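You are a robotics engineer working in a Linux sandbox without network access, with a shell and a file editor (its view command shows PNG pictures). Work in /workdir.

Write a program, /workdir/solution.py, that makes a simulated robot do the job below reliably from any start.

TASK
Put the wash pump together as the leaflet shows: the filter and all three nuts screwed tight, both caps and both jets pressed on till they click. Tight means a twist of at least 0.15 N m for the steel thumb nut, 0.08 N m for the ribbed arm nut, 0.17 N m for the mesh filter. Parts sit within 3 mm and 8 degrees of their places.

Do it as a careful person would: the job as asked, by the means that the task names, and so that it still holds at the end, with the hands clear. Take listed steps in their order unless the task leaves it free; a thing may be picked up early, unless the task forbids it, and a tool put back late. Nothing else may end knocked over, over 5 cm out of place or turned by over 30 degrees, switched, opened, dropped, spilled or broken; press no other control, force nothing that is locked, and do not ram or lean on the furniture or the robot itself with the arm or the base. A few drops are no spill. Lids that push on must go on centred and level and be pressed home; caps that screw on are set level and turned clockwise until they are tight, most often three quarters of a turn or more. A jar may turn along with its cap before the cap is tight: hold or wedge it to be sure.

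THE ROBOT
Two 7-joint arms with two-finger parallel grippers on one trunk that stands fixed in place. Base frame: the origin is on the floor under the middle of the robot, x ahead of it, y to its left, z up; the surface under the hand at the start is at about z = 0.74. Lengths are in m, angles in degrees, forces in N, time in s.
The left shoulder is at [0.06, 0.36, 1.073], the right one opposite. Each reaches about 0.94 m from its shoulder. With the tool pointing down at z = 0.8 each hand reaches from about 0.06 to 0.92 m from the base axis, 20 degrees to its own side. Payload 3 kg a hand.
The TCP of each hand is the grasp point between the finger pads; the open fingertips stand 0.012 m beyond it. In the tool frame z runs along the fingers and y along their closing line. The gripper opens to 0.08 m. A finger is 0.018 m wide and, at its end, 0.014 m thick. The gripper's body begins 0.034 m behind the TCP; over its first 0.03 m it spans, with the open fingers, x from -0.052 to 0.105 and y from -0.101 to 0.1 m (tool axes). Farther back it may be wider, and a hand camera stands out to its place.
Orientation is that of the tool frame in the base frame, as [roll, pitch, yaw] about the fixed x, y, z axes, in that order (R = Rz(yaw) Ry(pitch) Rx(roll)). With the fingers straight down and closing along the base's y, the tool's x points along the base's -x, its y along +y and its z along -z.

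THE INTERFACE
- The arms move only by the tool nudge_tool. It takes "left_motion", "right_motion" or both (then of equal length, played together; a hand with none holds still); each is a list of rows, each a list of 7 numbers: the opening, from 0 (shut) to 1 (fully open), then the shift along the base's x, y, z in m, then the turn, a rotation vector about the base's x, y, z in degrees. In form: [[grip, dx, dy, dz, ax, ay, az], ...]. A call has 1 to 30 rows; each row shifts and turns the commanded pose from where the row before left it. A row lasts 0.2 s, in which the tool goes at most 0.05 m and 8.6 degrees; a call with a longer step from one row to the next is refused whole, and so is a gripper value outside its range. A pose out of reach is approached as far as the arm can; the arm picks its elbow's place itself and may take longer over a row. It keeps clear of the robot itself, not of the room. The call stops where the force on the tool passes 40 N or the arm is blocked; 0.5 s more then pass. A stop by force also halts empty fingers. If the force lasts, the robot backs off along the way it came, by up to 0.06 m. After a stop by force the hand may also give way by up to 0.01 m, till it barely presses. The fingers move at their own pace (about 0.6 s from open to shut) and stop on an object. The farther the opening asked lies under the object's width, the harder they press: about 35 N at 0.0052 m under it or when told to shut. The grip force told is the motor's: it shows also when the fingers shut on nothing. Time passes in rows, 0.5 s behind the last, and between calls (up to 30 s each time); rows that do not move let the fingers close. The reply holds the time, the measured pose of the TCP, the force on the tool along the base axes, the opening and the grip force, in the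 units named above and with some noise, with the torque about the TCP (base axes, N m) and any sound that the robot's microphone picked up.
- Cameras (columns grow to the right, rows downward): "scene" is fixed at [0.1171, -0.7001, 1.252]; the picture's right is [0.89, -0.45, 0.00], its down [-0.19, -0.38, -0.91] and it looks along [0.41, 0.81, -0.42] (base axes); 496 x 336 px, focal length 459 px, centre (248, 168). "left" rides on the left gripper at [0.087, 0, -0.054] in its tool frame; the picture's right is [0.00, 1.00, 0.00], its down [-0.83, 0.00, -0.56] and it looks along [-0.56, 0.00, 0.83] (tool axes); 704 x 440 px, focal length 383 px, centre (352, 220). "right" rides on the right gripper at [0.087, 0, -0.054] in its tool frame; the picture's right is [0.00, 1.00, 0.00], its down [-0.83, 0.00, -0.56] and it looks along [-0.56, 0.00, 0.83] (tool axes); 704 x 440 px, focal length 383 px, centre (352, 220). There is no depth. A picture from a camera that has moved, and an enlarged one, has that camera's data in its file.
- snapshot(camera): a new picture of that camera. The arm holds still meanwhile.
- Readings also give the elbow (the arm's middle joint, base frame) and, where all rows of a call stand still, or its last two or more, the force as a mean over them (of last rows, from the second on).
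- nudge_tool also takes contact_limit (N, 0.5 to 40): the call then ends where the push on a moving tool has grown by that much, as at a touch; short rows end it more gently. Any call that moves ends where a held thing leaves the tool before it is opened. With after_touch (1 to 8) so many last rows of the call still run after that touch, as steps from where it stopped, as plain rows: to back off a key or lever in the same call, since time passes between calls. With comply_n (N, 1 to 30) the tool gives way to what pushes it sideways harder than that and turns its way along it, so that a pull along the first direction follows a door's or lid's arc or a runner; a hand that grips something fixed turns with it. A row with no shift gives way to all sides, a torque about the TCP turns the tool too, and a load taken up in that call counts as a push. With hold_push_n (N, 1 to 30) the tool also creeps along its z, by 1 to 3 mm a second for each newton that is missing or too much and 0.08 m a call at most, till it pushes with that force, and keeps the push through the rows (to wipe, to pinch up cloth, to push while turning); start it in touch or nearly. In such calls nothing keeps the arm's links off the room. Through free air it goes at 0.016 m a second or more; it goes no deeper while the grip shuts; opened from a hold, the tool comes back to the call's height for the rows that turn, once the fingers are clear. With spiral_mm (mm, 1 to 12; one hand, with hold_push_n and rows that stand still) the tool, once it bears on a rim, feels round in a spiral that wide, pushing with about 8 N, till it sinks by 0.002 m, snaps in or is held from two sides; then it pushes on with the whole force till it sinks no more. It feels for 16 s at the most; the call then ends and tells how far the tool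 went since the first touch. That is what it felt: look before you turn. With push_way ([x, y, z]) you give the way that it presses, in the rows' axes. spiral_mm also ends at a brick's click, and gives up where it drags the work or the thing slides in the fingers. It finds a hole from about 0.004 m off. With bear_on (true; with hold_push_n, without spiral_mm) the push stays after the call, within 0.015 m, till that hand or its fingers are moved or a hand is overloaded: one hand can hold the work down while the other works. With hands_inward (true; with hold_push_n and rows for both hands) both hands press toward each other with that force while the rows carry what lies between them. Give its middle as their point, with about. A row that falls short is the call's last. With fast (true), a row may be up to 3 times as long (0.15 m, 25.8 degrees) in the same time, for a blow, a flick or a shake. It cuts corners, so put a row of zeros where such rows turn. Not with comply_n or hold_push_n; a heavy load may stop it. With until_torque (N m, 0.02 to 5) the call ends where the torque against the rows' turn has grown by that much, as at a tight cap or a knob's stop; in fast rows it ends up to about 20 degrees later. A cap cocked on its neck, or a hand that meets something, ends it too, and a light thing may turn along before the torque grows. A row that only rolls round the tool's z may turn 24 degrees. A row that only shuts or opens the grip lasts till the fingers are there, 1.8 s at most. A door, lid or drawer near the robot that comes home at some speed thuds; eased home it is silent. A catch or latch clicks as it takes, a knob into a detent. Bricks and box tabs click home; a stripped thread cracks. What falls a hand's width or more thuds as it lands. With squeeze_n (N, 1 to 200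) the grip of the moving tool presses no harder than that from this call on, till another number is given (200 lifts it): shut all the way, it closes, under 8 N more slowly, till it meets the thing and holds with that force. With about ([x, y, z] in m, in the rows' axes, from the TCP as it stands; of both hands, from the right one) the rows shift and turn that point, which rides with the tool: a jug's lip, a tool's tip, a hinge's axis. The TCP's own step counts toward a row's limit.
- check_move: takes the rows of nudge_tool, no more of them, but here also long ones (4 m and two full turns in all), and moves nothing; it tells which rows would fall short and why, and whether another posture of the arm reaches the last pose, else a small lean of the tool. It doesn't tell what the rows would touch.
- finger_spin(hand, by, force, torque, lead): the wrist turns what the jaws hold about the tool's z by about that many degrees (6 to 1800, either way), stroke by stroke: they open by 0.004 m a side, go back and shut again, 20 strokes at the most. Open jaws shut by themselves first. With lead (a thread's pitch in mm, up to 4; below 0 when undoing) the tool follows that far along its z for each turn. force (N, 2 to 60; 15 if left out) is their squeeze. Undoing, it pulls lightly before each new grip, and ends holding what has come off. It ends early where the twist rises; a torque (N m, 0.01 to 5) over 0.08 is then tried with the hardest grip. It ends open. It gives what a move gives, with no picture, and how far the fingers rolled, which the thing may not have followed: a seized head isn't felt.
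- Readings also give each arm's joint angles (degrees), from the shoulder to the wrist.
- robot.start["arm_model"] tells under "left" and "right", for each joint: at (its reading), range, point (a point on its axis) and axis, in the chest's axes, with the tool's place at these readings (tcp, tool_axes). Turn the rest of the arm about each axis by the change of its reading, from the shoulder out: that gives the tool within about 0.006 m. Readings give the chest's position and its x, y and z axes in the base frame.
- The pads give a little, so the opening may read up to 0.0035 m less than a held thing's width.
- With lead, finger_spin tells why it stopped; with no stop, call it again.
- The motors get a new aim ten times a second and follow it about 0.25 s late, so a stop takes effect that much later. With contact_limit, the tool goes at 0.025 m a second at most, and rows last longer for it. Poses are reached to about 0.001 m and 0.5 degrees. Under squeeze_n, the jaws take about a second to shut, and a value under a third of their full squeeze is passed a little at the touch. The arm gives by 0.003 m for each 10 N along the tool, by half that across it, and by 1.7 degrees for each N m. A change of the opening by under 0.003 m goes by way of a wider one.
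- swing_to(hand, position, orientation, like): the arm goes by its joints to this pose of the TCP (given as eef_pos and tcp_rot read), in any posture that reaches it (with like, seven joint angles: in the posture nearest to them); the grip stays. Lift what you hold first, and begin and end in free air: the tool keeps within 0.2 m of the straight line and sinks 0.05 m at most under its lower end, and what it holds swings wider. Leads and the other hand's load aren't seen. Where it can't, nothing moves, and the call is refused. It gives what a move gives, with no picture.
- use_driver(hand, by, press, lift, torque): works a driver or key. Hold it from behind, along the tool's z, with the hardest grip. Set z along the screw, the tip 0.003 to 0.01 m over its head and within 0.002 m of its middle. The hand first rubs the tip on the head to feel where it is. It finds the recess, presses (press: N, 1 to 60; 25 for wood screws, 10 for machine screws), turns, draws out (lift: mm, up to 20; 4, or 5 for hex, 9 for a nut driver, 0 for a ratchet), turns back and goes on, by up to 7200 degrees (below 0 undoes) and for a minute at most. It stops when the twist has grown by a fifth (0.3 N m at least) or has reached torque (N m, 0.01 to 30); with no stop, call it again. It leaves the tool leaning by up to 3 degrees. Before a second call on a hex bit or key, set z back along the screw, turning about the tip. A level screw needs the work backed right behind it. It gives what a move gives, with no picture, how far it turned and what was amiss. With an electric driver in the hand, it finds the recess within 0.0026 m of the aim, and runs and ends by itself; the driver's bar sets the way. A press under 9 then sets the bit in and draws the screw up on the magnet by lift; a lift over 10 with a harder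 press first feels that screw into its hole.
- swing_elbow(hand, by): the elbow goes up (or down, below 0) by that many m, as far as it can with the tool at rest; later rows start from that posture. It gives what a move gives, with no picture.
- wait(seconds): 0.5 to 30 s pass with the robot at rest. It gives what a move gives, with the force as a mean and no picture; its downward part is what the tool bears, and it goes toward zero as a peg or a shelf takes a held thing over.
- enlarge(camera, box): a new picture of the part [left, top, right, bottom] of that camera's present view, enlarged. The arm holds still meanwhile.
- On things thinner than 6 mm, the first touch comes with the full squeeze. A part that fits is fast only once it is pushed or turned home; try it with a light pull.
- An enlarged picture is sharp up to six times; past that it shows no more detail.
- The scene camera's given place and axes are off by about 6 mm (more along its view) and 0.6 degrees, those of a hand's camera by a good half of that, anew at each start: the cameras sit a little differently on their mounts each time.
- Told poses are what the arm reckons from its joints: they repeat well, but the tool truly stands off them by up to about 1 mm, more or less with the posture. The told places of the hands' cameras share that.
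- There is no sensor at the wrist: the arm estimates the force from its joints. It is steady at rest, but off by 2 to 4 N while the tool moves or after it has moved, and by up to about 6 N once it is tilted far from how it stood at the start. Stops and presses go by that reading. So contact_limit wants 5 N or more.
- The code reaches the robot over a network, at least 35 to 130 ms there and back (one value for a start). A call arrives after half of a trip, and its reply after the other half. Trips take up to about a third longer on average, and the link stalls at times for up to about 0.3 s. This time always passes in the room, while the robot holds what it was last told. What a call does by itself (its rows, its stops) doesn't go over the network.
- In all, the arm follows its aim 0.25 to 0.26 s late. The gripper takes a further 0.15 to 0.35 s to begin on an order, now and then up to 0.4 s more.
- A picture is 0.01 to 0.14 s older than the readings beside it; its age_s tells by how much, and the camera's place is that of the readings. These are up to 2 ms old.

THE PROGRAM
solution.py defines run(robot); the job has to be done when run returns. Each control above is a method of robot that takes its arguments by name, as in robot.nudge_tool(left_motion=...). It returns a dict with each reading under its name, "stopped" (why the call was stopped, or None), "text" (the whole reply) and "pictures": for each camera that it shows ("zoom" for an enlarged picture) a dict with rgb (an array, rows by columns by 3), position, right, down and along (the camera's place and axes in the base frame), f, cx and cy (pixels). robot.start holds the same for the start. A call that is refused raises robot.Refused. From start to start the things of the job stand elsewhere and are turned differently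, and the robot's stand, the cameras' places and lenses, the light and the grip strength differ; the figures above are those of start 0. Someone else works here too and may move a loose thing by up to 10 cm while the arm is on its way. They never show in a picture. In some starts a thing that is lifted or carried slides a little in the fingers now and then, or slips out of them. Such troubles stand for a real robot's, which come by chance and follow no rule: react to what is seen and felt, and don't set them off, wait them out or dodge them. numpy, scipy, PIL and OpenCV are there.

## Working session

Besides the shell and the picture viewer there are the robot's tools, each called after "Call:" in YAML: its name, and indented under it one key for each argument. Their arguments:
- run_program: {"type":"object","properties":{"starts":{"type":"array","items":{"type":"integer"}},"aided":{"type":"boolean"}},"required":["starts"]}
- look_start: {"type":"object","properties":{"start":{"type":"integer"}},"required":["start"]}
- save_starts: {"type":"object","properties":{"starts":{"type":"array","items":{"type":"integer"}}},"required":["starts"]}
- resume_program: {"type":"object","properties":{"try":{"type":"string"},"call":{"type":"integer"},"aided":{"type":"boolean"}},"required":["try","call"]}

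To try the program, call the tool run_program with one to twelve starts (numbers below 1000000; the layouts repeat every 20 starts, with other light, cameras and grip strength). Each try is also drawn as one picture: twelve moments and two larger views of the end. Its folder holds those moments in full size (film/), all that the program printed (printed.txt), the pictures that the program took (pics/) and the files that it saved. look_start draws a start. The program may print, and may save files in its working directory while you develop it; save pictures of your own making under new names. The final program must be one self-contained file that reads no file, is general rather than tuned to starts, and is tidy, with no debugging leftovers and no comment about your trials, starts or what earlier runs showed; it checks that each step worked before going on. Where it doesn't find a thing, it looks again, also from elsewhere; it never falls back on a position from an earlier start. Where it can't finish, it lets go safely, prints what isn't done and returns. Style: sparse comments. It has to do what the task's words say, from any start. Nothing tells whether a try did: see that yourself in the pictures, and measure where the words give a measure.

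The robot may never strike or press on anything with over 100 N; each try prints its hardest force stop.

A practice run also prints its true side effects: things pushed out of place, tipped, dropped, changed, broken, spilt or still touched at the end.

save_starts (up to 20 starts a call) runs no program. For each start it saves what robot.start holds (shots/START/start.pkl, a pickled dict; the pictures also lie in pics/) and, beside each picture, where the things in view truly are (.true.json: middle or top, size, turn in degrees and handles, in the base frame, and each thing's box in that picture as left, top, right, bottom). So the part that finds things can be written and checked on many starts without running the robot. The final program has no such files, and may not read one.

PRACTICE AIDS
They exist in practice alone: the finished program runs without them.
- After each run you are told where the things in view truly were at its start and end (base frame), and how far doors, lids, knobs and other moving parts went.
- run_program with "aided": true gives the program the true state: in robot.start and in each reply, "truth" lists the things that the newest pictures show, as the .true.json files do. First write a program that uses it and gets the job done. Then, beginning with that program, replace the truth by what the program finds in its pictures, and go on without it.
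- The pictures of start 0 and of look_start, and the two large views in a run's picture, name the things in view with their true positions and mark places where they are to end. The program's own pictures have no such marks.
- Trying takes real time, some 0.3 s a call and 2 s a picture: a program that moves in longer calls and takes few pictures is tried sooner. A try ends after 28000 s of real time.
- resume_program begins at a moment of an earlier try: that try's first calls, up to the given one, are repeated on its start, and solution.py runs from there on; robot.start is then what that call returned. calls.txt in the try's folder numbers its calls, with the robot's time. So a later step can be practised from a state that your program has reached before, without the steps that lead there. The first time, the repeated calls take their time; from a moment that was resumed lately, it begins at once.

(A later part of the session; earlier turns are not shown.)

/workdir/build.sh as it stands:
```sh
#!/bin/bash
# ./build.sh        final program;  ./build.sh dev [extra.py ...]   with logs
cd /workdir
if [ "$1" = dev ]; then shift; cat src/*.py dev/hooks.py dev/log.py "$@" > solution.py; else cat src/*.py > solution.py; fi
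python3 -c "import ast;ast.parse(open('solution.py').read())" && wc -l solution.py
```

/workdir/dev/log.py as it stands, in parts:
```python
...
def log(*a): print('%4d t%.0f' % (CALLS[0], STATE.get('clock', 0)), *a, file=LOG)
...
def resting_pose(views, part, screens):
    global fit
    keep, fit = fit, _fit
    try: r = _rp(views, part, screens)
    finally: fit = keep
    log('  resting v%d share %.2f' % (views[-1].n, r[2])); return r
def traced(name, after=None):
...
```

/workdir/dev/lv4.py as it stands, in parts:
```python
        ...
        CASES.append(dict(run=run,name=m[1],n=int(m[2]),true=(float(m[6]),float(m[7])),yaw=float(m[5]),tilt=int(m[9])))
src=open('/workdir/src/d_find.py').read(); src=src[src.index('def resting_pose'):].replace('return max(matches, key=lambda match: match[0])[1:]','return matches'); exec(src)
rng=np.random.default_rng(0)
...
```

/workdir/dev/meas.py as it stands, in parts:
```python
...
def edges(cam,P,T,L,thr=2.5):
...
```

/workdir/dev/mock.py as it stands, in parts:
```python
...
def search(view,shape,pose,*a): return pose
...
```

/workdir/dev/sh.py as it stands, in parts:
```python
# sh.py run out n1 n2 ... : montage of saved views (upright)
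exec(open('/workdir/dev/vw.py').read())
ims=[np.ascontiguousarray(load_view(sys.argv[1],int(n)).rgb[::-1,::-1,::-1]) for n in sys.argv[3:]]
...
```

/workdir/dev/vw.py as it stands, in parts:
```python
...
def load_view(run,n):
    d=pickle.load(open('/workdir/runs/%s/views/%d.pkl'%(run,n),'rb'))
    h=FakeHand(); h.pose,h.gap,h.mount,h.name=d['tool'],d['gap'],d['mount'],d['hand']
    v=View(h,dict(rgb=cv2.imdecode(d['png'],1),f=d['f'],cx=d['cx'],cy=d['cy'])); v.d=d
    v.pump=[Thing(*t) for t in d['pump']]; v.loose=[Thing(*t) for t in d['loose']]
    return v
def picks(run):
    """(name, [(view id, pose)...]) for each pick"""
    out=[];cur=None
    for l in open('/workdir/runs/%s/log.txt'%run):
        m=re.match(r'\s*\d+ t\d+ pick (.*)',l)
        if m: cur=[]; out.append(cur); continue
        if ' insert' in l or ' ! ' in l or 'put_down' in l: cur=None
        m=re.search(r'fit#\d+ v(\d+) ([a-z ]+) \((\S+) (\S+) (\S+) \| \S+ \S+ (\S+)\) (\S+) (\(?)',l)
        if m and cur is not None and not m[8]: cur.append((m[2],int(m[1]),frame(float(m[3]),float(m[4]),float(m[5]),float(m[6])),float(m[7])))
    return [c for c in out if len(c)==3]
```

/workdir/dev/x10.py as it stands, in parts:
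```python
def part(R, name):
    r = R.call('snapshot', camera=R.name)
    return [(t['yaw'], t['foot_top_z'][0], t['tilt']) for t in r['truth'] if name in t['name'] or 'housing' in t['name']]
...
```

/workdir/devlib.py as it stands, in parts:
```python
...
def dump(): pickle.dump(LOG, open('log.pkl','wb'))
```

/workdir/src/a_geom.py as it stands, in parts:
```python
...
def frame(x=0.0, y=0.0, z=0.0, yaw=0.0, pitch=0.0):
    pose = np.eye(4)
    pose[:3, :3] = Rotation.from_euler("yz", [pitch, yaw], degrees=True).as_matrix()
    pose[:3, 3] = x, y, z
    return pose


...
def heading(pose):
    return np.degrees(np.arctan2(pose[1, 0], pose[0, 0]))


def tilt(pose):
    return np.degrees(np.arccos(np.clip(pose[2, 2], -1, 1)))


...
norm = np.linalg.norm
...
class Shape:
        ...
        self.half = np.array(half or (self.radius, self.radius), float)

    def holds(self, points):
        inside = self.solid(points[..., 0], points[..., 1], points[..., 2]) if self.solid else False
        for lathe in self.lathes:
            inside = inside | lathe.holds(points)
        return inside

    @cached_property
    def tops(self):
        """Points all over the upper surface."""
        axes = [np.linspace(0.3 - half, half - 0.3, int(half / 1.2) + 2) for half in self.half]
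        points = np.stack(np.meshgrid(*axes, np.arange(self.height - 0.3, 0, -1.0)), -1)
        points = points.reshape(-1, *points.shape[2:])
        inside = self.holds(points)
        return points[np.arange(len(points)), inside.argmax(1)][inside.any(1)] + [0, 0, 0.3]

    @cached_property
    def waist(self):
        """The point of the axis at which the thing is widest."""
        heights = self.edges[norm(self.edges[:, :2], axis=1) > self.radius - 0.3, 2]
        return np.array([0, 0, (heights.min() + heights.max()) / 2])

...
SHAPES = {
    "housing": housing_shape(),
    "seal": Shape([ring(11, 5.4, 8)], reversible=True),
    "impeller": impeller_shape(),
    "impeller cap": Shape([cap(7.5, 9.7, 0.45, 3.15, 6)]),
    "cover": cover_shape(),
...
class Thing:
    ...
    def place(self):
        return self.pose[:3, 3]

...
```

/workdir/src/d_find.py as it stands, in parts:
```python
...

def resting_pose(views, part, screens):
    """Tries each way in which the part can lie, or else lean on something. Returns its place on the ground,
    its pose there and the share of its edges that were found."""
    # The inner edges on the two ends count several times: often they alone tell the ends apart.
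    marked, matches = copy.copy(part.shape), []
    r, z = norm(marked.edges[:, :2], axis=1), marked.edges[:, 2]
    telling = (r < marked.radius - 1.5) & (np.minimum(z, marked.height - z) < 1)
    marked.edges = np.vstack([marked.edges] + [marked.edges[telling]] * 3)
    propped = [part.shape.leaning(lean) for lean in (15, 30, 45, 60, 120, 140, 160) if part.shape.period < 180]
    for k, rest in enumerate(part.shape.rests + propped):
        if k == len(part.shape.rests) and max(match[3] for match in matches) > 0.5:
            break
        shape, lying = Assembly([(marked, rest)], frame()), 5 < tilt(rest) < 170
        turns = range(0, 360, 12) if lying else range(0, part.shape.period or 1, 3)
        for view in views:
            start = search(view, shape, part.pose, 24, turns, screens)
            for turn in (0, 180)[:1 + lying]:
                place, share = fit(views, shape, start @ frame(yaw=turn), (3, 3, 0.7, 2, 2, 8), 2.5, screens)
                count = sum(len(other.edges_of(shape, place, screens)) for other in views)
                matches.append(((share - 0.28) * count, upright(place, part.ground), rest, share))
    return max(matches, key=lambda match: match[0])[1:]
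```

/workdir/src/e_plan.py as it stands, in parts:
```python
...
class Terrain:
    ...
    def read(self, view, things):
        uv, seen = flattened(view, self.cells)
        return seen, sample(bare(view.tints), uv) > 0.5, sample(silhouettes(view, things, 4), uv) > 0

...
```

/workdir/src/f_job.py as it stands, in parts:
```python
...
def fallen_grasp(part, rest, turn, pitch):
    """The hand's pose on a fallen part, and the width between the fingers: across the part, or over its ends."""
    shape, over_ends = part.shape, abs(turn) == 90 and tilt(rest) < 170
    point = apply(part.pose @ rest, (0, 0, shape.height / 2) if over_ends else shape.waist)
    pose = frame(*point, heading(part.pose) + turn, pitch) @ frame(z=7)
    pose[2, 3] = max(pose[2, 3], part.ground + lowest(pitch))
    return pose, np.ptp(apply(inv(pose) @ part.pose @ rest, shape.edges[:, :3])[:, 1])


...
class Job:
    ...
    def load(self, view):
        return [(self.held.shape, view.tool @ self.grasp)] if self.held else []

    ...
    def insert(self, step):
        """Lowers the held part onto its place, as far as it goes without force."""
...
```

View /tmp/m.png

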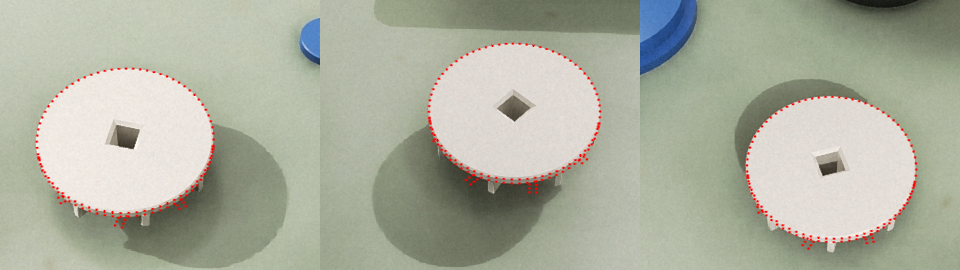

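```bash
cd /workdir && ls dev/lv*; cat > dev/rk.py <<'EOF'
# collects all hypotheses of resting_pose for every locate with truth
exec(open('/workdir/dev/vw.py').read())
src = open('/workdir/src/d_find.py').read()
src = src[src.index('def resting_pose'):].replace("matches.append(((share - 0.28) * count,", "ALL.append((share, count, tilt(rest), place[:2, 3])); matches.append(((share - 0.28) * count,")
exec(src)
out = []
for run in sys.argv[2:]:
    L = open('/workdir/runs/%s/log.txt' % run).read().split('\n'); jobs = []
    for i, l in enumerate(L):
        m = re.search(r'LOCATE ([a-z ]+) \| (\d+) \| (\S+) (\S+) \| TRUE\((\S+) (\S+) (\S+) yaw \S+ tilt (\d+)', l)
        if m: jobs.append((m[1], int(m[2]), frame(float(m[3]), float(m[4]), 740), [float(m[k]) for k in (5, 6, 8)]))
        m = re.search(r'  rest \S+ \((\S+) (\S+) (\S+) .*TRUE\((\S+) (\S+) (\S+) yaw \S+ tilt (\d+)', l)
        if m and 'resting v' in L[i - 1]:
            name = [k for k in L[:i] if ' locate ' in k][-1].split('locate ')[1].strip()
            jobs.append((name, int(re.search(r'v(\d+)', L[i - 1])[1]), frame(float(m[1]), float(m[2]), float(m[3])), [float(m[k]) for k in (4, 5, 7)]))
    for name, n, pose, true in jobs:
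        if norm(pose[:2, 3] - true[:2]) > 25: continue
        V = [load_view(run, k) for k in (n - 2, n - 1, n)]; part = Thing(name, pose); ALL = []
        scr = [t for t in V[0].pump + V[0].loose if 25 < norm(t.place[:2] - part.place[:2]) < 160 or t.name == 'housing']
        resting_pose(V, part, scr); out.append((run, n, name, true, ALL))
pickle.dump(out, open(sys.argv[1], 'wb'))
EOF
export OPENBLAS_NUM_THREADS=1; ls -d runs/027* runs/034*; time (python3 dev/rk.py /tmp/r1.pkl $(cd runs; ls -d 027*) & python3 dev/rk.py /tmp/r2.pkl 043_start181 043_start189 043_start190 043_start185 041_start180; wait)
```

```text
dev/lv.py
dev/lv2.py
dev/lv3.py
dev/lv4.py
runs/027_start62
runs/027_start65
runs/027_start68
runs/027_start71
runs/034_start116
runs/034_start117
runs/034_start118
runs/034_start119
real	3m37.544s
user	5m53.633s
sys	0m4.509s
```

```bash
cd /workdir && cat > /tmp/t.py <<'EOF'
import pickle, numpy as np
D = pickle.load(open('/tmp/r1.pkl','rb')) + pickle.load(open('/tmp/r2.pkl','rb')); print(len(D))
keys = {'now': lambda s,c: (s-.28)*c, 'sq': lambda s,c: max(s-.28,0)**2*c, 'sqrt': lambda s,c: (s-.28)*c**.5, '.35': lambda s,c: (s-.35)*c, '.4': lambda s,c: (s-.4)*c, '.7':lambda s,c: (s-.28)*c**.7}
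for k,f in keys.items():
    bad=[]; margins=[]
    for run,n,name,true,ALL in D:
        def good(a):
            d=abs(a[2]-true[2])
            if name in ('seal','thrust ring'): d=min(d,abs(180-a[2]-true[2]))
            return d<20
        b=max(ALL,key=lambda a:f(a[0],a[1]))
        if not good(b) or b[0]<.44: bad.append('%s/%d %s true %d got %d %.2f'%(run[-3:],n,name,true[2],b[2],b[0]))
    print(k,len(bad),bad)
EOF
python3 /tmp/t.py
```

```text
111
now 4 ['181/158 impeller true 180 got 0 0.40', '180/90 thrust ring true 0 got 89 0.27', '180/128 impeller cap true 90 got 89 0.27', '180/268 cover true 1 got 0 0.26']
sq 3 ['180/90 thrust ring true 0 got 0 0.13', '180/128 impeller cap true 90 got 180 0.14', '180/268 cover true 1 got 0 0.25']
sqrt 3 ['180/90 thrust ring true 0 got 89 0.27', '180/128 impeller cap true 90 got 89 0.27', '180/268 cover true 1 got 0 0.26']
.35 3 ['180/90 thrust ring true 0 got 89 0.27', '180/128 impeller cap true 90 got 59 0.27', '180/268 cover true 1 got 0 0.26']
.4 3 ['180/90 thrust ring true 0 got 89 0.27', '180/128 impeller cap true 90 got 59 0.27', '180/268 cover true 1 got 0 0.26']
.7 4 ['181/158 impeller true 180 got 0 0.40', '180/90 thrust ring true 0 got 89 0.27', '180/128 impeller cap true 90 got 89 0.27', '180/268 cover true 1 got 0 0.26']
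```

```bash
cd /workdir && cat > /tmp/e4.py <<'EOF'
import sys; sys.path.insert(0,'/workdir/dev'); from sub import *
sub('d', '(share - 0.28) * count,', '(share - 0.28) * count ** 0.5,')
sub('a', '''    @cached_property
    def rests(self):''', '''    @cached_property
    def mouth(self):
        """The radius of the innermost edge on the thing's top."""
        return norm(self.edges[self.edges[:, 2] > self.height - 0.2, :2], axis=1).min()

    @cached_property
    def rests(self):''')
sub('f', "heading(part.pose) + turn, pitch) @ frame(z=7)", "heading(part.pose) + turn, pitch) @ frame(z=max(over_ends * (shape.mouth - 3), 7))")
EOF
python3 /tmp/e4.py; ./build.sh dev && python3 dev/mock.py 22 | tail -3; python3 -c "
exec(open('/workdir/dev/vw.py').read())
print({k: round(s.mouth,1) for k,s in SHAPES.items()})"
```

```text
1769 solution.py
The pump is put together.
3.9464166164398193
{'housing': np.float64(57.2), 'seal': np.float64(6.2), 'impeller': np.float64(3.6), 'impeller cap': np.float64(7.0), 'cover': np.float64(5.0), 'thumb nut': np.float64(3.3), 'valve': np.float64(4.2), 'valve cap': np.float64(14.8), 'filter': np.float64(23.7), 'strainer': np.float64(7.0), 'thrust ring': np.float64(10.2), 'spray arm': np.float64(78.0), 'arm nut': np.float64(14.2), 'jet': np.float64(1.5)}
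```

Call:
run_program:
  starts: [1024,1025,1026,1027,1028,1029,1030,1031,1032,1033,1034,1035]

```text
start 1024: the program ran to its end; ended at 913 s after 535 calls; force stops 0; side effects: none; picture: runs/044_start1024/film.png
truly, at the start (base frame, m): pump housing middle [0.479, 0.007, 0.764], turned -171.0 degrees; shaft seal middle [0.546, 0.128, 0.744], turned 13.0 degrees; pump impeller middle [0.588, 0.305, 0.75], turned 159.0 degrees; pump cover middle [0.369, 0.24, 0.778], turned 115.0 degrees; thrust ring middle [0.376, 0.145, 0.745], turned -160.0 degrees; spare spray arm middle [0.289, 0.012, 0.749], turned -111.0 degrees; drain valve middle [0.584, 0.159, 0.757], turned 164.0 degrees; coarse strainer middle [0.617, -0.184, 0.759], turned -88.0 degrees; impeller cap middle [0.479, 0.249, 0.745], turned 53.0 degrees; steel thumb nut middle [0.444, -0.228, 0.749], turned -34.0 degrees; steel thumb nut middle [0.511, -0.126, 0.749], turned -15.0 degrees; ribbed arm nut middle [0.273, -0.252, 0.748], turned 173.0 degrees; spray jet middle [0.388, -0.138, 0.746], turned 107.0 degrees; spray jet middle [0.517, -0.188, 0.746], turned -109.0 degrees; valve cap middle [0.641, -0.022, 0.752], turned 27.0 degrees; mesh filter middle [0.317, -0.183, 0.763], turned -117.0 degrees
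truly, at the end (base frame, m): pump housing middle [0.477, 0.004, 0.764], turned -176.0 degrees; pump cover middle [0.511, 0.017, 0.808], turned 4.0 degrees; thrust ring middle [0.512, 0.017, 0.815], turned 150.0 degrees; spare spray arm middle [0.512, 0.017, 0.828], turned -175.0 degrees; coarse strainer middle [0.42, 0.034, 0.795], turned -45.0 degrees; steel thumb nut middle [0.508, 0.065, 0.783], turned 11.0 degrees; steel thumb nut middle [0.515, -0.031, 0.783], turned -11.0 degrees; ribbed arm nut middle [0.511, 0.017, 0.844], turned 118.0 degrees; spray jet middle [0.593, 0.024, 0.837], turned 108.0 degrees; spray jet middle [0.43, 0.009, 0.837], turned -169.0 degrees; valve cap middle [0.418, -0.032, 0.782], turned 63.0 degrees; mesh filter middle [0.42, 0.035, 0.773], turned 41.0 degrees; acrylic knob middle [0.505, 0.39, 0.751], turned -90.0 degrees; red cartridge middle [0.42, 0.36, 0.763], turned -90.0 degrees; chrome bell middle [0.59, 0.405, 0.757], turned -90.0 degrees; blue button middle [0.355, 0.36, 0.747], turned -90.0 degrees
The pump is put together.

start 1025: the program ran to its end; ended at 954 s after 557 calls; force stops 0; side effects: none; picture: runs/044_start1025/film.png
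truly, at the start (base frame, m): pump housing middle [0.579, -0.022, 0.764], turned -92.0 degrees; shaft seal middle [0.439, 0.053, 0.744], turned 175.0 degrees; pump impeller middle [0.338, 0.034, 0.75], turned -166.0 degrees; pump cover middle [0.667, 0.237, 0.778], turned 20.0 degrees; thrust ring middle [0.489, 0.236, 0.745], turned -87.0 degrees; spare spray arm middle [0.386, -0.083, 0.749], turned -32.0 degrees; drain valve middle [0.565, 0.106, 0.757], turned 101.0 degrees; coarse strainer middle [0.582, -0.276, 0.759], turned -113.0 degrees; impeller cap middle [0.684, -0.101, 0.745], turned 90.0 degrees; steel thumb nut middle [0.429, -0.311, 0.749], turned 92.0 degrees; steel thumb nut middle [0.65, -0.306, 0.749], turned -58.0 degrees; ribbed arm nut middle [0.41, 0.103, 0.748], turned -159.0 degrees; spray jet middle [0.602, -0.167, 0.746], turned -167.0 degrees; spray jet middle [0.534, -0.147, 0.746], turned -131.0 degrees; valve cap middle [0.664, -0.159, 0.752], turned -175.0 degrees; mesh filter middle [0.361, -0.267, 0.763], turned -92.0 degrees
truly, at the end (base frame, m): pump housing middle [0.58, -0.023, 0.764], turned -96.0 degrees; pump cover middle [0.574, 0.014, 0.808], turned -96.0 degrees; thrust ring middle [0.574, 0.014, 0.815], turned -121.0 degrees; spare spray arm middle [0.574, 0.014, 0.828], turned -96.0 degrees; coarse strainer middle [0.54, -0.074, 0.795], turned -93.0 degrees; steel thumb nut middle [0.621, 0.008, 0.783], turned 178.0 degrees; steel thumb nut middle [0.526, 0.018, 0.783], turned -178.0 degrees; ribbed arm nut middle [0.574, 0.014, 0.844], turned 125.0 degrees; spray jet middle [0.582, 0.095, 0.837], turned -91.0 degrees; spray jet middle [0.565, -0.068, 0.837], turned -95.0 degrees; valve cap middle [0.605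, -0.088, 0.782], turned -132.0 degrees; mesh filter middle [0.54, -0.074, 0.773], turned 173.0 degrees; red cartridge middle [0.47, 0.31, 0.763], turned -90.0 degrees; acrylic knob middle [0.555, 0.34, 0.751], turned -90.0 degrees; soap pump middle [0.67, -0.545, 0.808], turned -90.0 degrees; blue button middle [0.405, 0.31, 0.747], turned -90.0 degrees
valve cap: the valve cap is not where it was
The pump is put together.

start 1026: the program ran to its end; ended at 920 s after 570 calls; force stops 0; side effects: none; picture: runs/044_start1026/film.png
truly, at the start (base frame, m): pump housing middle [0.575, -0.1, 0.764], turned -90.0 degrees; shaft seal middle [0.416, -0.043, 0.744], turned -175.0 degrees; pump impeller middle [0.512, 0.062, 0.75], turned -180.0 degrees; pump cover middle [0.603, 0.071, 0.778], turned -1.0 degrees; thrust ring middle [0.445, -0.09, 0.745], turned 103.0 degrees; spare spray arm middle [0.455, -0.257, 0.749], turned -90.0 degrees; drain valve middle [0.685, 0.031, 0.757], turned 122.0 degrees; coarse strainer middle [0.544, -0.354, 0.759], turned -40.0 degrees; impeller cap middle [0.47, 0.196, 0.745], turned -151.0 degrees; steel thumb nut middle [0.349, -0.26, 0.749], turned 161.0 degrees; steel thumb nut middle [0.446, 0.06, 0.749], turned 8.0 degrees; ribbed arm nut middle [0.632, -0.24, 0.748], turned 170.0 degrees; spray jet middle [0.719, -0.304, 0.746], turned -60.0 degrees; spray jet middle [0.313, -0.072, 0.746], turned -38.0 degrees; valve cap middle [0.712, -0.059, 0.752], turned 168.0 degrees; mesh filter middle [0.56, -0.251, 0.763], turned -157.0 degrees
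truly, at the end (base frame, m): pump housing middle [0.574, -0.103, 0.764], turned -95.0 degrees; pump cover middle [0.568, -0.067, 0.808], turned -95.0 degrees; thrust ring middle [0.568, -0.067, 0.815], turned 166.0 degrees; spare spray arm middle [0.568, -0.067, 0.828], turned -94.0 degrees; coarse strainer middle [0.537, -0.155, 0.795], turned -19.0 degrees; steel thumb nut middle [0.616, -0.071, 0.783], turned 91.0 degrees; steel thumb nut middle [0.52, -0.063, 0.783], turned -97.0 degrees; ribbed arm nut middle [0.568, -0.067, 0.844], turned 91.0 degrees; spray jet middle [0.563, -0.149, 0.837], turned -22.0 degrees; spray jet middle [0.574, 0.015, 0.837], turned -27.0 degrees; valve cap middle [0.601, -0.167, 0.782], turned -172.0 degrees; mesh filter middle [0.536, -0.154, 0.773], turned 91.0 degrees; red cartridge middle [0.47, 0.26, 0.763], turned -90.0 degrees; blue button middle [0.405, 0.26, 0.747], turned -90.0 degrees; acrylic knob middle [0.555, 0.29, 0.751], turned -90.0 degrees; knurled bonnet nut middle [0.475, 0.325, 0.747], turned -90.0 degrees
strainer: the strainer is not where it was
The pump is put together.

start 1027: the program ran to its end; ended at 894 s after 456 calls; force stops 0; side effects: none; picture: runs/044_start1027/film.png
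truly, at the start (base frame, m): pump housing middle [0.559, 0.025, 0.764], turned -87.0 degrees; shaft seal middle [0.503, 0.249, 0.744], turned -79.0 degrees; pump impeller middle [0.353, 0.218, 0.75], turned 126.0 degrees; pump cover middle [0.676, 0.218, 0.778], turned -139.0 degrees; thrust ring middle [0.571, 0.22, 0.745], turned 146.0 degrees; spare spray arm middle [0.404, -0.043, 0.749], turned 105.0 degrees; drain valve middle [0.329, 0.025, 0.757], turned -12.0 degrees; coarse strainer middle [0.708, -0.151, 0.759], turned 128.0 degrees; impeller cap middle [0.422, 0.135, 0.745], turned 3.0 degrees; steel thumb nut middle [0.333, -0.245, 0.749], turned 170.0 degrees; steel thumb nut middle [0.598, -0.258, 0.749], turned 134.0 degrees; ribbed arm nut middle [0.434, -0.265, 0.748], turned 87.0 degrees; spray jet middle [0.725, 0.055, 0.746], turned 64.0 degrees; spray jet middle [0.536, -0.199, 0.746], turned -17.0 degrees; valve cap middle [0.674, 0.099, 0.752], turned 109.0 degrees; mesh filter middle [0.577, -0.139, 0.763], turned -94.0 degrees
truly, at the end (base frame, m): pump housing middle [0.559, 0.026, 0.764], turned -87.0 degrees; pump cover middle [0.548, 0.06, 0.808], turned -87.0 degrees; thrust ring middle [0.571, 0.22, 0.745], turned 146.0 degrees; spare spray arm middle [0.404, -0.043, 0.749], turned 105.0 degrees; drain valve middle [0.329, 0.025, 0.757], turned -12.0 degrees; coarse strainer middle [0.708, -0.151, 0.759], turned 128.0 degrees; steel thumb nut middle [0.595, 0.062, 0.783], turned 111.0 degrees; steel thumb nut middle [0.454, 0.374, 0.752], turned -126.0 degrees; ribbed arm nut middle [0.434, -0.265, 0.748], turned 87.0 degrees; spray jet middle [0.725, 0.055, 0.746], turned 64.0 degrees; spray jet middle [0.536, -0.199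, 0.746], turned -17.0 degrees; valve cap middle [0.674, 0.099, 0.752], turned 109.0 degrees; mesh filter middle [0.577, -0.139, 0.763], turned -94.0 degrees; chrome bell middle [0.64, 0.405, 0.757], turned -90.0 degrees; acrylic knob middle [0.555, 0.39, 0.751], turned -90.0 degrees; red cartridge middle [0.471, 0.36, 0.763], turned -90.0 degrees
thumb nut: the thumb nut is not where it was
thumb nut: it left the fingers
thumb nut: it left the fingers
thumb nut: it left the fingers
thumb nut: the thumb nut is not where it seemed to be
thumb nut: the thumb nut is not where it seemed to be
thumb nut: the thumb nut is not where it seemed to be
thumb nut: the thumb nut is not where it seemed to be
thumb nut: the thumb nut is not where it seemed to be
thumb nut: the thumb nut is not where it seemed to be
FAIL thumb nut r over -0.3 call 454 t873 real 1279
Not done: thumb nut, valve, valve cap, filter, strainer, thrust ring, spray arm, arm nut, jet, jet

start 1028: the program ran to its end; ended at 961 s after 575 calls; force stops 0; side effects: none; picture: runs/044_start1028/film.png
truly, at the start (base frame, m): pump housing middle [0.633, 0.022, 0.764], turned 98.0 degrees; shaft seal middle [0.491, -0.043, 0.744], turned -89.0 degrees; pump impeller middle [0.536, 0.251, 0.75], turned 33.0 degrees; pump cover middle [0.676, 0.294, 0.778], turned 106.0 degrees; thrust ring middle [0.437, 0.106, 0.745], turned 27.0 degrees; spare spray arm middle [0.431, -0.239, 0.749], turned -96.0 degrees; drain valve middle [0.768, 0.035, 0.757], turned 78.0 degrees; coarse strainer middle [0.576, -0.163, 0.759], turned 25.0 degrees; impeller cap middle [0.438, 0.198, 0.745], turned -89.0 degrees; steel thumb nut middle [0.444, -0.063, 0.749], turned -159.0 degrees; steel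 thumb nut middle [0.504, -0.099, 0.749], turned -37.0 degrees; ribbed arm nut middle [0.384, -0.042, 0.748], turned -6.0 degrees; spray jet middle [0.818, -0.206, 0.746], turned -5.0 degrees; spray jet middle [0.516, -0.261, 0.746], turned 123.0 degrees; valve cap middle [0.693, 0.209, 0.752], turned 174.0 degrees; mesh filter middle [0.698, -0.15, 0.763], turned -84.0 degrees
truly, at the end (base frame, m): pump housing middle [0.631, 0.023, 0.764], turned 92.0 degrees; pump cover middle [0.643, -0.012, 0.808], turned 93.0 degrees; thrust ring middle [0.643, -0.011, 0.815], turned 17.0 degrees; spare spray arm middle [0.643, -0.011, 0.828], turned -86.0 degrees; coarse strainer middle [0.662, 0.079, 0.795], turned 44.0 degrees; steel thumb nut middle [0.595, -0.014, 0.783], turned -55.0 degrees; steel thumb nut middle [0.69, -0.009, 0.783], turned -104.0 degrees; ribbed arm nut middle [0.643, -0.012, 0.844], turned -103.0 degrees; spray jet middle [0.648, -0.093, 0.837], turned 38.0 degrees; spray jet middle [0.637, 0.07, 0.837], turned -76.0 degrees; valve cap middle [0.596, 0.083, 0.782], turned 105.0 degrees; mesh filter middle [0.663, 0.079, 0.773], turned 172.0 degrees; red cartridge middle [0.52, 0.36, 0.763], turned -90.0 degrees; acrylic knob middle [0.605, 0.39, 0.751], turned -90.0 degrees; chrome bell middle [0.69, 0.405, 0.757], turned -90.0 degrees; blue button middle [0.455, 0.36, 0.747], turned -90.0 degrees
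impeller: the impeller is not where it was
The pump is put together.

start 1029: the program ran to its end; ended at 875 s after 541 calls; force stops 0; side effects: none; picture: runs/044_start1029/film.png
truly, at the start (base frame, m): pump housing middle [0.537, 0.059, 0.764], turned -94.0 degrees; shaft seal middle [0.394, 0.333, 0.744], turned -83.0 degrees; pump impeller middle [0.299, 0.005, 0.75], turned 54.0 degrees; pump cover middle [0.62, 0.311, 0.778], turned -107.0 degrees; thrust ring middle [0.477, 0.264, 0.745], turned -137.0 degrees; spare spray arm middle [0.336, 0.164, 0.749], turned -61.0 degrees; drain valve middle [0.518, 0.215, 0.757], turned -50.0 degrees; coarse strainer middle [0.66, -0.106, 0.759], turned -98.0 degrees; impeller cap middle [0.45, 0.197, 0.745], turned -162.0 degrees; steel thumb nut middle [0.408, -0.149, 0.749], turned 131.0 degrees; steel thumb nut middle [0.384, -0.202, 0.749], turned -94.0 degrees; ribbed arm nut middle [0.351, -0.113, 0.748], turned -104.0 degrees; spray jet middle [0.304, -0.073, 0.746], turned 20.0 degrees; spray jet middle [0.75, -0.134, 0.746], turned 19.0 degrees; valve cap middle [0.678, 0.045, 0.752], turned -51.0 degrees; mesh filter middle [0.521, -0.139, 0.763], turned -106.0 degrees
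truly, at the end (base frame, m): pump housing middle [0.533, 0.058, 0.764], turned -98.0 degrees; pump cover middle [0.528, 0.094, 0.808], turned -98.0 degrees; thrust ring middle [0.528, 0.095, 0.815], turned -174.0 degrees; spare spray arm middle [0.528, 0.094, 0.828], turned -97.0 degrees; coarse strainer middle [0.493, 0.008, 0.795], turned -82.0 degrees; steel thumb nut middle [0.576, 0.088, 0.783], turned 49.0 degrees; steel thumb nut middle [0.481, 0.101, 0.783], turned -170.0 degrees; ribbed arm nut middle [0.528, 0.094, 0.844], turned 179.0 degrees; spray jet middle [0.538, 0.176, 0.837], turned 30.0 degrees; spray jet middle [0.519, 0.013, 0.837], turned 74.0 degrees; valve cap middle [0.557, -0.008, 0.782], turned -154.0 degrees; mesh filter middle [0.492, 0.008, 0.773], turned 136.0 degrees; red cartridge middle [0.42, 0.41, 0.763], turned -90.0 degrees; soap pump middle [0.62, -0.445, 0.808], turned -90.0 degrees; acrylic knob middle [0.505, 0.44, 0.751], turned -90.0 degrees; chrome bell middle [0.59, 0.455, 0.757], turned -90.0 degrees
The pump is put together.

start 1030: the program ran to its end; ended at 891 s after 543 calls; force stops 0; side effects: none; picture: runs/044_start1030/film.png
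truly, at the start (base frame, m): pump housing middle [0.56, -0.029, 0.764], turned -78.0 degrees; shaft seal middle [0.377, 0.21, 0.744], turned -31.0 degrees; pump impeller middle [0.344, 0.113, 0.75], turned 6.0 degrees; pump cover middle [0.633, 0.193, 0.778], turned 5.0 degrees; thrust ring middle [0.475, 0.318, 0.745], turned -138.0 degrees; spare spray arm middle [0.353, -0.044, 0.749], turned -86.0 degrees; drain valve middle [0.535, 0.192, 0.757], turned 55.0 degrees; coarse strainer middle [0.546, -0.197, 0.759], turned -25.0 degrees; impeller cap middle [0.411, 0.102, 0.745], turned -177.0 degrees; steel thumb nut middle [0.42, -0.204, 0.749], turned 156.0 degrees; steel thumb nut middle [0.45, -0.262, 0.749], turned 155.0 degrees; spray jet middle [0.273, 0.075, 0.746], turned -6.0 degrees; spray jet middle [0.401, -0.143, 0.746], turned -76.0 degrees; valve cap middle [0.659, -0.203, 0.752], turned 132.0 degrees; mesh filter middle [0.277, -0.106, 0.763], turned 153.0 degrees; chrome bell middle [0.59, 0.405, 0.757], turned -90.0 degrees
truly, at the end (base frame, m): pump housing middle [0.563, -0.03, 0.764], turned -86.0 degrees; pump cover middle [0.55, 0.005, 0.808], turned -86.0 degrees; thrust ring middle [0.55, 0.004, 0.815], turned -129.0 degrees; spare spray arm middle [0.551, 0.005, 0.828], turned -85.0 degrees; coarse strainer middle [0.533, -0.087, 0.795], turned -17.0 degrees; steel thumb nut middle [0.598, 0.008, 0.783], turned 91.0 degrees; steel thumb nut middle [0.502, 0.001, 0.783], turned 47.0 degrees; ribbed arm nut middle [0.55, 0.005, 0.844], turned 134.0 degrees; spray jet middle [0.543, 0.087, 0.837], turned 7.0 degrees; spray jet middle [0.558, -0.077, 0.837], turned -59.0 degrees; valve cap middle [0.599, -0.089, 0.782], turned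 127.0 degrees; mesh filter middle [0.533, -0.087, 0.773], turned 16.0 degrees; chrome bell middle [0.59, 0.405, 0.757], turned -90.0 degrees; acrylic knob middle [0.505, 0.39, 0.751], turned -90.0 degrees; red cartridge middle [0.42, 0.36, 0.763], turned -90.0 degrees; soap pump middle [0.62, -0.495, 0.808], turned -90.0 degrees
The pump is put together.

start 1031: the program ran to its end; ended at 883 s after 549 calls; force stops 0; side effects: none; picture: runs/044_start1031/film.png
truly, at the start (base frame, m): pump housing middle [0.633, -0.111, 0.764], turned -88.0 degrees; shaft seal middle [0.412, 0.038, 0.744], turned -121.0 degrees; pump impeller middle [0.394, -0.193, 0.75], turned -76.0 degrees; pump cover middle [0.703, 0.111, 0.778], turned -73.0 degrees; thrust ring middle [0.694, 0.233, 0.745], turned -142.0 degrees; spare spray arm middle [0.428, -0.066, 0.749], turned 150.0 degrees; drain valve middle [0.614, 0.017, 0.757], turned -6.0 degrees; coarse strainer middle [0.524, -0.357, 0.759], turned 175.0 degrees; impeller cap middle [0.481, 0.195, 0.745], turned -43.0 degrees; steel thumb nut middle [0.482, 0.057, 0.749], turned -163.0 degrees; steel thumb nut middle [0.397, -0.287, 0.749], turned -63.0 degrees; ribbed arm nut middle [0.51, -0.234, 0.748], turned -66.0 degrees; spray jet middle [0.451, -0.248, 0.746], turned 14.0 degrees; spray jet middle [0.725, -0.296, 0.746], turned -114.0 degrees; valve cap middle [0.847, -0.289, 0.752], turned -173.0 degrees; mesh filter middle [0.63, -0.266, 0.763], turned -70.0 degrees
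truly, at the end (base frame, m): pump housing middle [0.629, -0.107, 0.764], turned -93.0 degrees; pump cover middle [0.622, -0.072, 0.808], turned -93.0 degrees; thrust ring middle [0.622, -0.072, 0.815], turned -164.0 degrees; spare spray arm middle [0.622, -0.072, 0.828], turned 89.0 degrees; coarse strainer middle [0.593, -0.161, 0.795], turned -63.0 degrees; steel thumb nut middle [0.573, -0.069, 0.783], turned 106.0 degrees; steel thumb nut middle [0.669, -0.074, 0.783], turned -113.0 degrees; ribbed arm nut middle [0.622, -0.072, 0.844], turned -133.0 degrees; spray jet middle [0.624, 0.01, 0.837], turned -29.0 degrees; spray jet middle [0.62, -0.154, 0.837], turned -75.0 degrees; valve cap middle [0.658, -0.171, 0.782], turned 155.0 degrees; mesh filter middle [0.593, -0.16, 0.773], turned -166.0 degrees; red cartridge middle [0.52, 0.26, 0.763], turned -90.0 degrees; acrylic knob middle [0.605, 0.29, 0.751], turned -90.0 degrees; chrome bell middle [0.69, 0.305, 0.757], turned -90.0 degrees; blue button middle [0.455, 0.26, 0.747], turned -90.0 degrees
The pump is put together.

start 1032: the program ran to its end; ended at 905 s after 534 calls; force stops 0; side effects: none; picture: runs/044_start1032/film.png
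truly, at the start (base frame, m): pump housing middle [0.534, -0.056, 0.764], turned -94.0 degrees; shaft seal middle [0.341, 0.138, 0.744], turned 165.0 degrees; pump impeller middle [0.326, -0.025, 0.75], turned 112.0 degrees; pump cover middle [0.555, 0.149, 0.778], turned 42.0 degrees; thrust ring middle [0.353, 0.048, 0.745], turned -176.0 degrees; spare spray arm middle [0.341, 0.244, 0.749], turned -171.0 degrees; drain valve middle [0.666, 0.023, 0.757], turned -19.0 degrees; coarse strainer middle [0.553, -0.244, 0.759], turned 37.0 degrees; impeller cap middle [0.28, 0.109, 0.745], turned 133.0 degrees; steel thumb nut middle [0.399, -0.032, 0.749], turned 46.0 degrees; steel thumb nut middle [0.373, -0.154, 0.749], turned 102.0 degrees; ribbed arm nut middle [0.282, -0.113, 0.748], turned 173.0 degrees; spray jet middle [0.359, -0.09, 0.746], turned 126.0 degrees; spray jet middle [0.641, -0.292, 0.746], turned 125.0 degrees; valve cap middle [0.663, -0.166, 0.752], turned 55.0 degrees; mesh filter middle [0.346, -0.246, 0.763], turned 139.0 degrees
truly, at the end (base frame, m): pump housing middle [0.533, -0.057, 0.764], turned -98.0 degrees; pump cover middle [0.528, -0.021, 0.808], turned 82.0 degrees; thrust ring middle [0.528, -0.021, 0.815], turned -180.0 degrees; spare spray arm middle [0.528, -0.021, 0.828], turned 82.0 degrees; coarse strainer middle [0.492, -0.107, 0.795], turned 52.0 degrees; steel thumb nut middle [0.48, -0.014, 0.783], turned 142.0 degrees; steel thumb nut middle [0.575, -0.028, 0.783], turned 11.0 degrees; ribbed arm nut middle [0.528, -0.021, 0.844], turned 78.0 degrees; spray jet middle [0.517, -0.102, 0.837], turned 102.0 degrees; spray jet middle [0.539, 0.06, 0.837], turned 5.0 degrees; valve cap middle [0.555, -0.123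, 0.782], turned 73.0 degrees; mesh filter middle [0.491, -0.107, 0.773], turned 13.0 degrees; wash pump leaflet middle [0.818, -0.041, 0.873], turned -95.0 degrees; chrome bell middle [0.59, 0.355, 0.757], turned -90.0 degrees; acrylic knob middle [0.505, 0.34, 0.751], turned -90.0 degrees; soap pump middle [0.62, -0.545, 0.808], turned -90.0 degrees
The pump is put together.

start 1033: the program ran to its end; ended at 1146 s after 662 calls; force stops 0; side effects: none; picture: runs/044_start1033/film.png
truly, at the start (base frame, m): pump housing middle [0.525, 0.05, 0.764], turned -90.0 degrees; shaft seal middle [0.323, 0.219, 0.744], turned -124.0 degrees; pump impeller middle [0.392, 0.271, 0.75], turned -81.0 degrees; pump cover middle [0.507, 0.291, 0.778], turned -132.0 degrees; thrust ring middle [0.296, 0.266, 0.745], turned -89.0 degrees; spare spray arm middle [0.328, 0.095, 0.749], turned -167.0 degrees; drain valve middle [0.563, 0.191, 0.757], turned -115.0 degrees; coarse strainer middle [0.569, -0.123, 0.759], turned -153.0 degrees; impeller cap middle [0.627, 0.111, 0.745], turned 69.0 degrees; steel thumb nut middle [0.374, -0.104, 0.749], turned 49.0 degrees; steel thumb nut middle [0.65, -0.073, 0.749], turned 43.0 degrees; ribbed arm nut middle [0.332, -0.158, 0.748], turned 109.0 degrees; spray jet middle [0.326, -0.076, 0.746], turned -69.0 degrees; spray jet middle [0.327, -0.029, 0.746], turned 118.0 degrees; valve cap middle [0.647, 0.063, 0.752], turned -127.0 degrees; mesh filter middle [0.485, -0.17, 0.763], turned -176.0 degrees
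truly, at the end (base frame, m): pump housing middle [0.524, 0.049, 0.764], turned -98.0 degrees; pump cover middle [0.52, 0.085, 0.808], turned -98.0 degrees; thrust ring middle [0.52, 0.085, 0.815], turned -122.0 degrees; spare spray arm middle [0.52, 0.085, 0.828], turned -96.0 degrees; coarse strainer middle [0.484, -0.001, 0.795], turned -141.0 degrees; steel thumb nut middle [0.567, 0.078, 0.783], turned 140.0 degrees; steel thumb nut middle [0.472, 0.091, 0.783], turned 108.0 degrees; ribbed arm nut middle [0.52, 0.085, 0.844], turned 22.0 degrees; spray jet middle [0.511, 0.004, 0.837], turned -78.0 degrees; spray jet middle [0.529, 0.167, 0.837], turned 121.0 degrees; valve cap middle [0.547, -0.017, 0.782], turned 141.0 degrees; mesh filter middle [0.483, -0.001, 0.773], turned 69.0 degrees; red cartridge middle [0.42, 0.41, 0.763], turned -90.0 degrees; soap pump middle [0.62, -0.445, 0.808], turned -90.0 degrees; acrylic knob middle [0.505, 0.44, 0.751], turned -90.0 degrees; chrome bell middle [0.59, 0.455, 0.757], turned -90.0 degrees
thumb nut: it left the fingers
thumb nut: it left the fingers
The pump is put together.

start 1034: the program ran to its end; ended at 888 s after 529 calls; force stops 0; side effects: none; picture: runs/044_start1034/film.png
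truly, at the start (base frame, m): pump housing middle [0.553, -0.033, 0.764], turned 153.0 degrees; shaft seal middle [0.364, 0.039, 0.744], turned 124.0 degrees; pump impeller middle [0.42, 0.252, 0.75], turned -97.0 degrees; pump cover middle [0.605, 0.21, 0.778], turned -49.0 degrees; thrust ring middle [0.491, 0.163, 0.745], turned 82.0 degrees; spare spray arm middle [0.288, 0.171, 0.749], turned -92.0 degrees; drain valve middle [0.734, -0.224, 0.757], turned -51.0 degrees; coarse strainer middle [0.594, -0.258, 0.759], turned 86.0 degrees; impeller cap middle [0.339, 0.1, 0.745], turned 81.0 degrees; steel thumb nut middle [0.629, -0.195, 0.749], turned -82.0 degrees; steel thumb nut middle [0.566, -0.187, 0.749], turned -32.0 degrees; ribbed arm nut middle [0.369, 0.177, 0.748], turned -15.0 degrees; spray jet middle [0.46, -0.199, 0.746], turned 71.0 degrees; spray jet middle [0.289, -0.061, 0.746], turned 161.0 degrees; valve cap middle [0.393, -0.16, 0.752], turned 65.0 degrees; mesh filter middle [0.307, -0.222, 0.763], turned 84.0 degrees
truly, at the end (base frame, m): pump housing middle [0.552, -0.03, 0.764], turned 149.0 degrees; pump cover middle [0.587, -0.04, 0.808], turned -31.0 degrees; thrust ring middle [0.587, -0.04, 0.815], turned 77.0 degrees; spare spray arm middle [0.587, -0.039, 0.828], turned -28.0 degrees; coarse strainer middle [0.522, 0.026, 0.795], turned -137.0 degrees; steel thumb nut middle [0.612, 0.001, 0.783], turned -85.0 degrees; steel thumb nut middle [0.562, -0.081, 0.783], turned -60.0 degrees; ribbed arm nut middle [0.587, -0.04, 0.844], turned -108.0 degrees; spray jet middle [0.659, -0.078, 0.837], turned 155.0 degrees; spray jet middle [0.514, -0.001, 0.837], turned -145.0 degrees; valve cap middle [0.482, -0.026, 0.782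], turned 95.0 degrees; mesh filter middle [0.522, 0.027, 0.773], turned 31.0 degrees; wash pump leaflet middle [0.803, 0.046, 0.873], turned -87.0 degrees; chrome bell middle [0.59, 0.405, 0.757], turned -90.0 degrees; soap pump middle [0.62, -0.495, 0.808], turned -90.0 degrees; acrylic knob middle [0.505, 0.39, 0.751], turned -90.0 degrees
The pump is put together.

start 1035: the program ran to its end; ended at 939 s after 572 calls; force stops 0; side effects: none; picture: runs/044_start1035/film.png
truly, at the start (base frame, m): pump housing middle [0.551, -0.075, 0.764], turned -77.0 degrees; shaft seal middle [0.647, 0.228, 0.744], turned -23.0 degrees; pump impeller middle [0.349, 0.045, 0.75], turned 21.0 degrees; pump cover middle [0.433, 0.206, 0.778], turned -171.0 degrees; thrust ring middle [0.323, 0.121, 0.745], turned -3.0 degrees; spare spray arm middle [0.425, -0.05, 0.749], turned -90.0 degrees; drain valve middle [0.523, 0.138, 0.757], turned -36.0 degrees; coarse strainer middle [0.717, -0.281, 0.759], turned 26.0 degrees; impeller cap middle [0.51, 0.076, 0.745], turned 163.0 degrees; steel thumb nut middle [0.363, -0.249, 0.749], turned -133.0 degrees; steel thumb nut middle [0.36, -0.046, 0.749], turned 116.0 degrees; ribbed arm nut middle [0.48, -0.24, 0.748], turned -80.0 degrees; spray jet middle [0.524, -0.318, 0.746], turned -106.0 degrees; spray jet middle [0.352, -0.147, 0.746], turned 127.0 degrees; valve cap middle [0.691, -0.101, 0.752], turned -69.0 degrees; mesh filter middle [0.596, -0.273, 0.763], turned 176.0 degrees
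truly, at the end (base frame, m): pump housing middle [0.551, -0.078, 0.764], turned -86.0 degrees; pump cover middle [0.539, -0.045, 0.808], turned 94.0 degrees; thrust ring middle [0.539, -0.045, 0.815], turned 1.0 degrees; spare spray arm middle [0.54, -0.044, 0.828], turned -87.0 degrees; coarse strainer middle [0.522, -0.135, 0.795], turned 41.0 degrees; steel thumb nut middle [0.587, -0.041, 0.783], turned 159.0 degrees; steel thumb nut middle [0.491, -0.047, 0.783], turned 33.0 degrees; ribbed arm nut middle [0.539, -0.045, 0.844], turned -140.0 degrees; spray jet middle [0.544, -0.126, 0.837], turned 76.0 degrees; spray jet middle [0.535, 0.038, 0.837], turned 144.0 degrees; valve cap middle [0.587, -0.138, 0.782], turned -46.0 degrees; mesh filter middle [0.521, -0.136, 0.773], turned 79.0 degrees; soap pump middle [0.67, -0.545, 0.808], turned -90.0 degrees; acrylic knob middle [0.555, 0.34, 0.751], turned -90.0 degrees; wash pump leaflet middle [0.88, 0.018, 0.873], turned -99.0 degrees; red cartridge middle [0.47, 0.31, 0.763], turned -90.0 degrees
The pump is put together.
```

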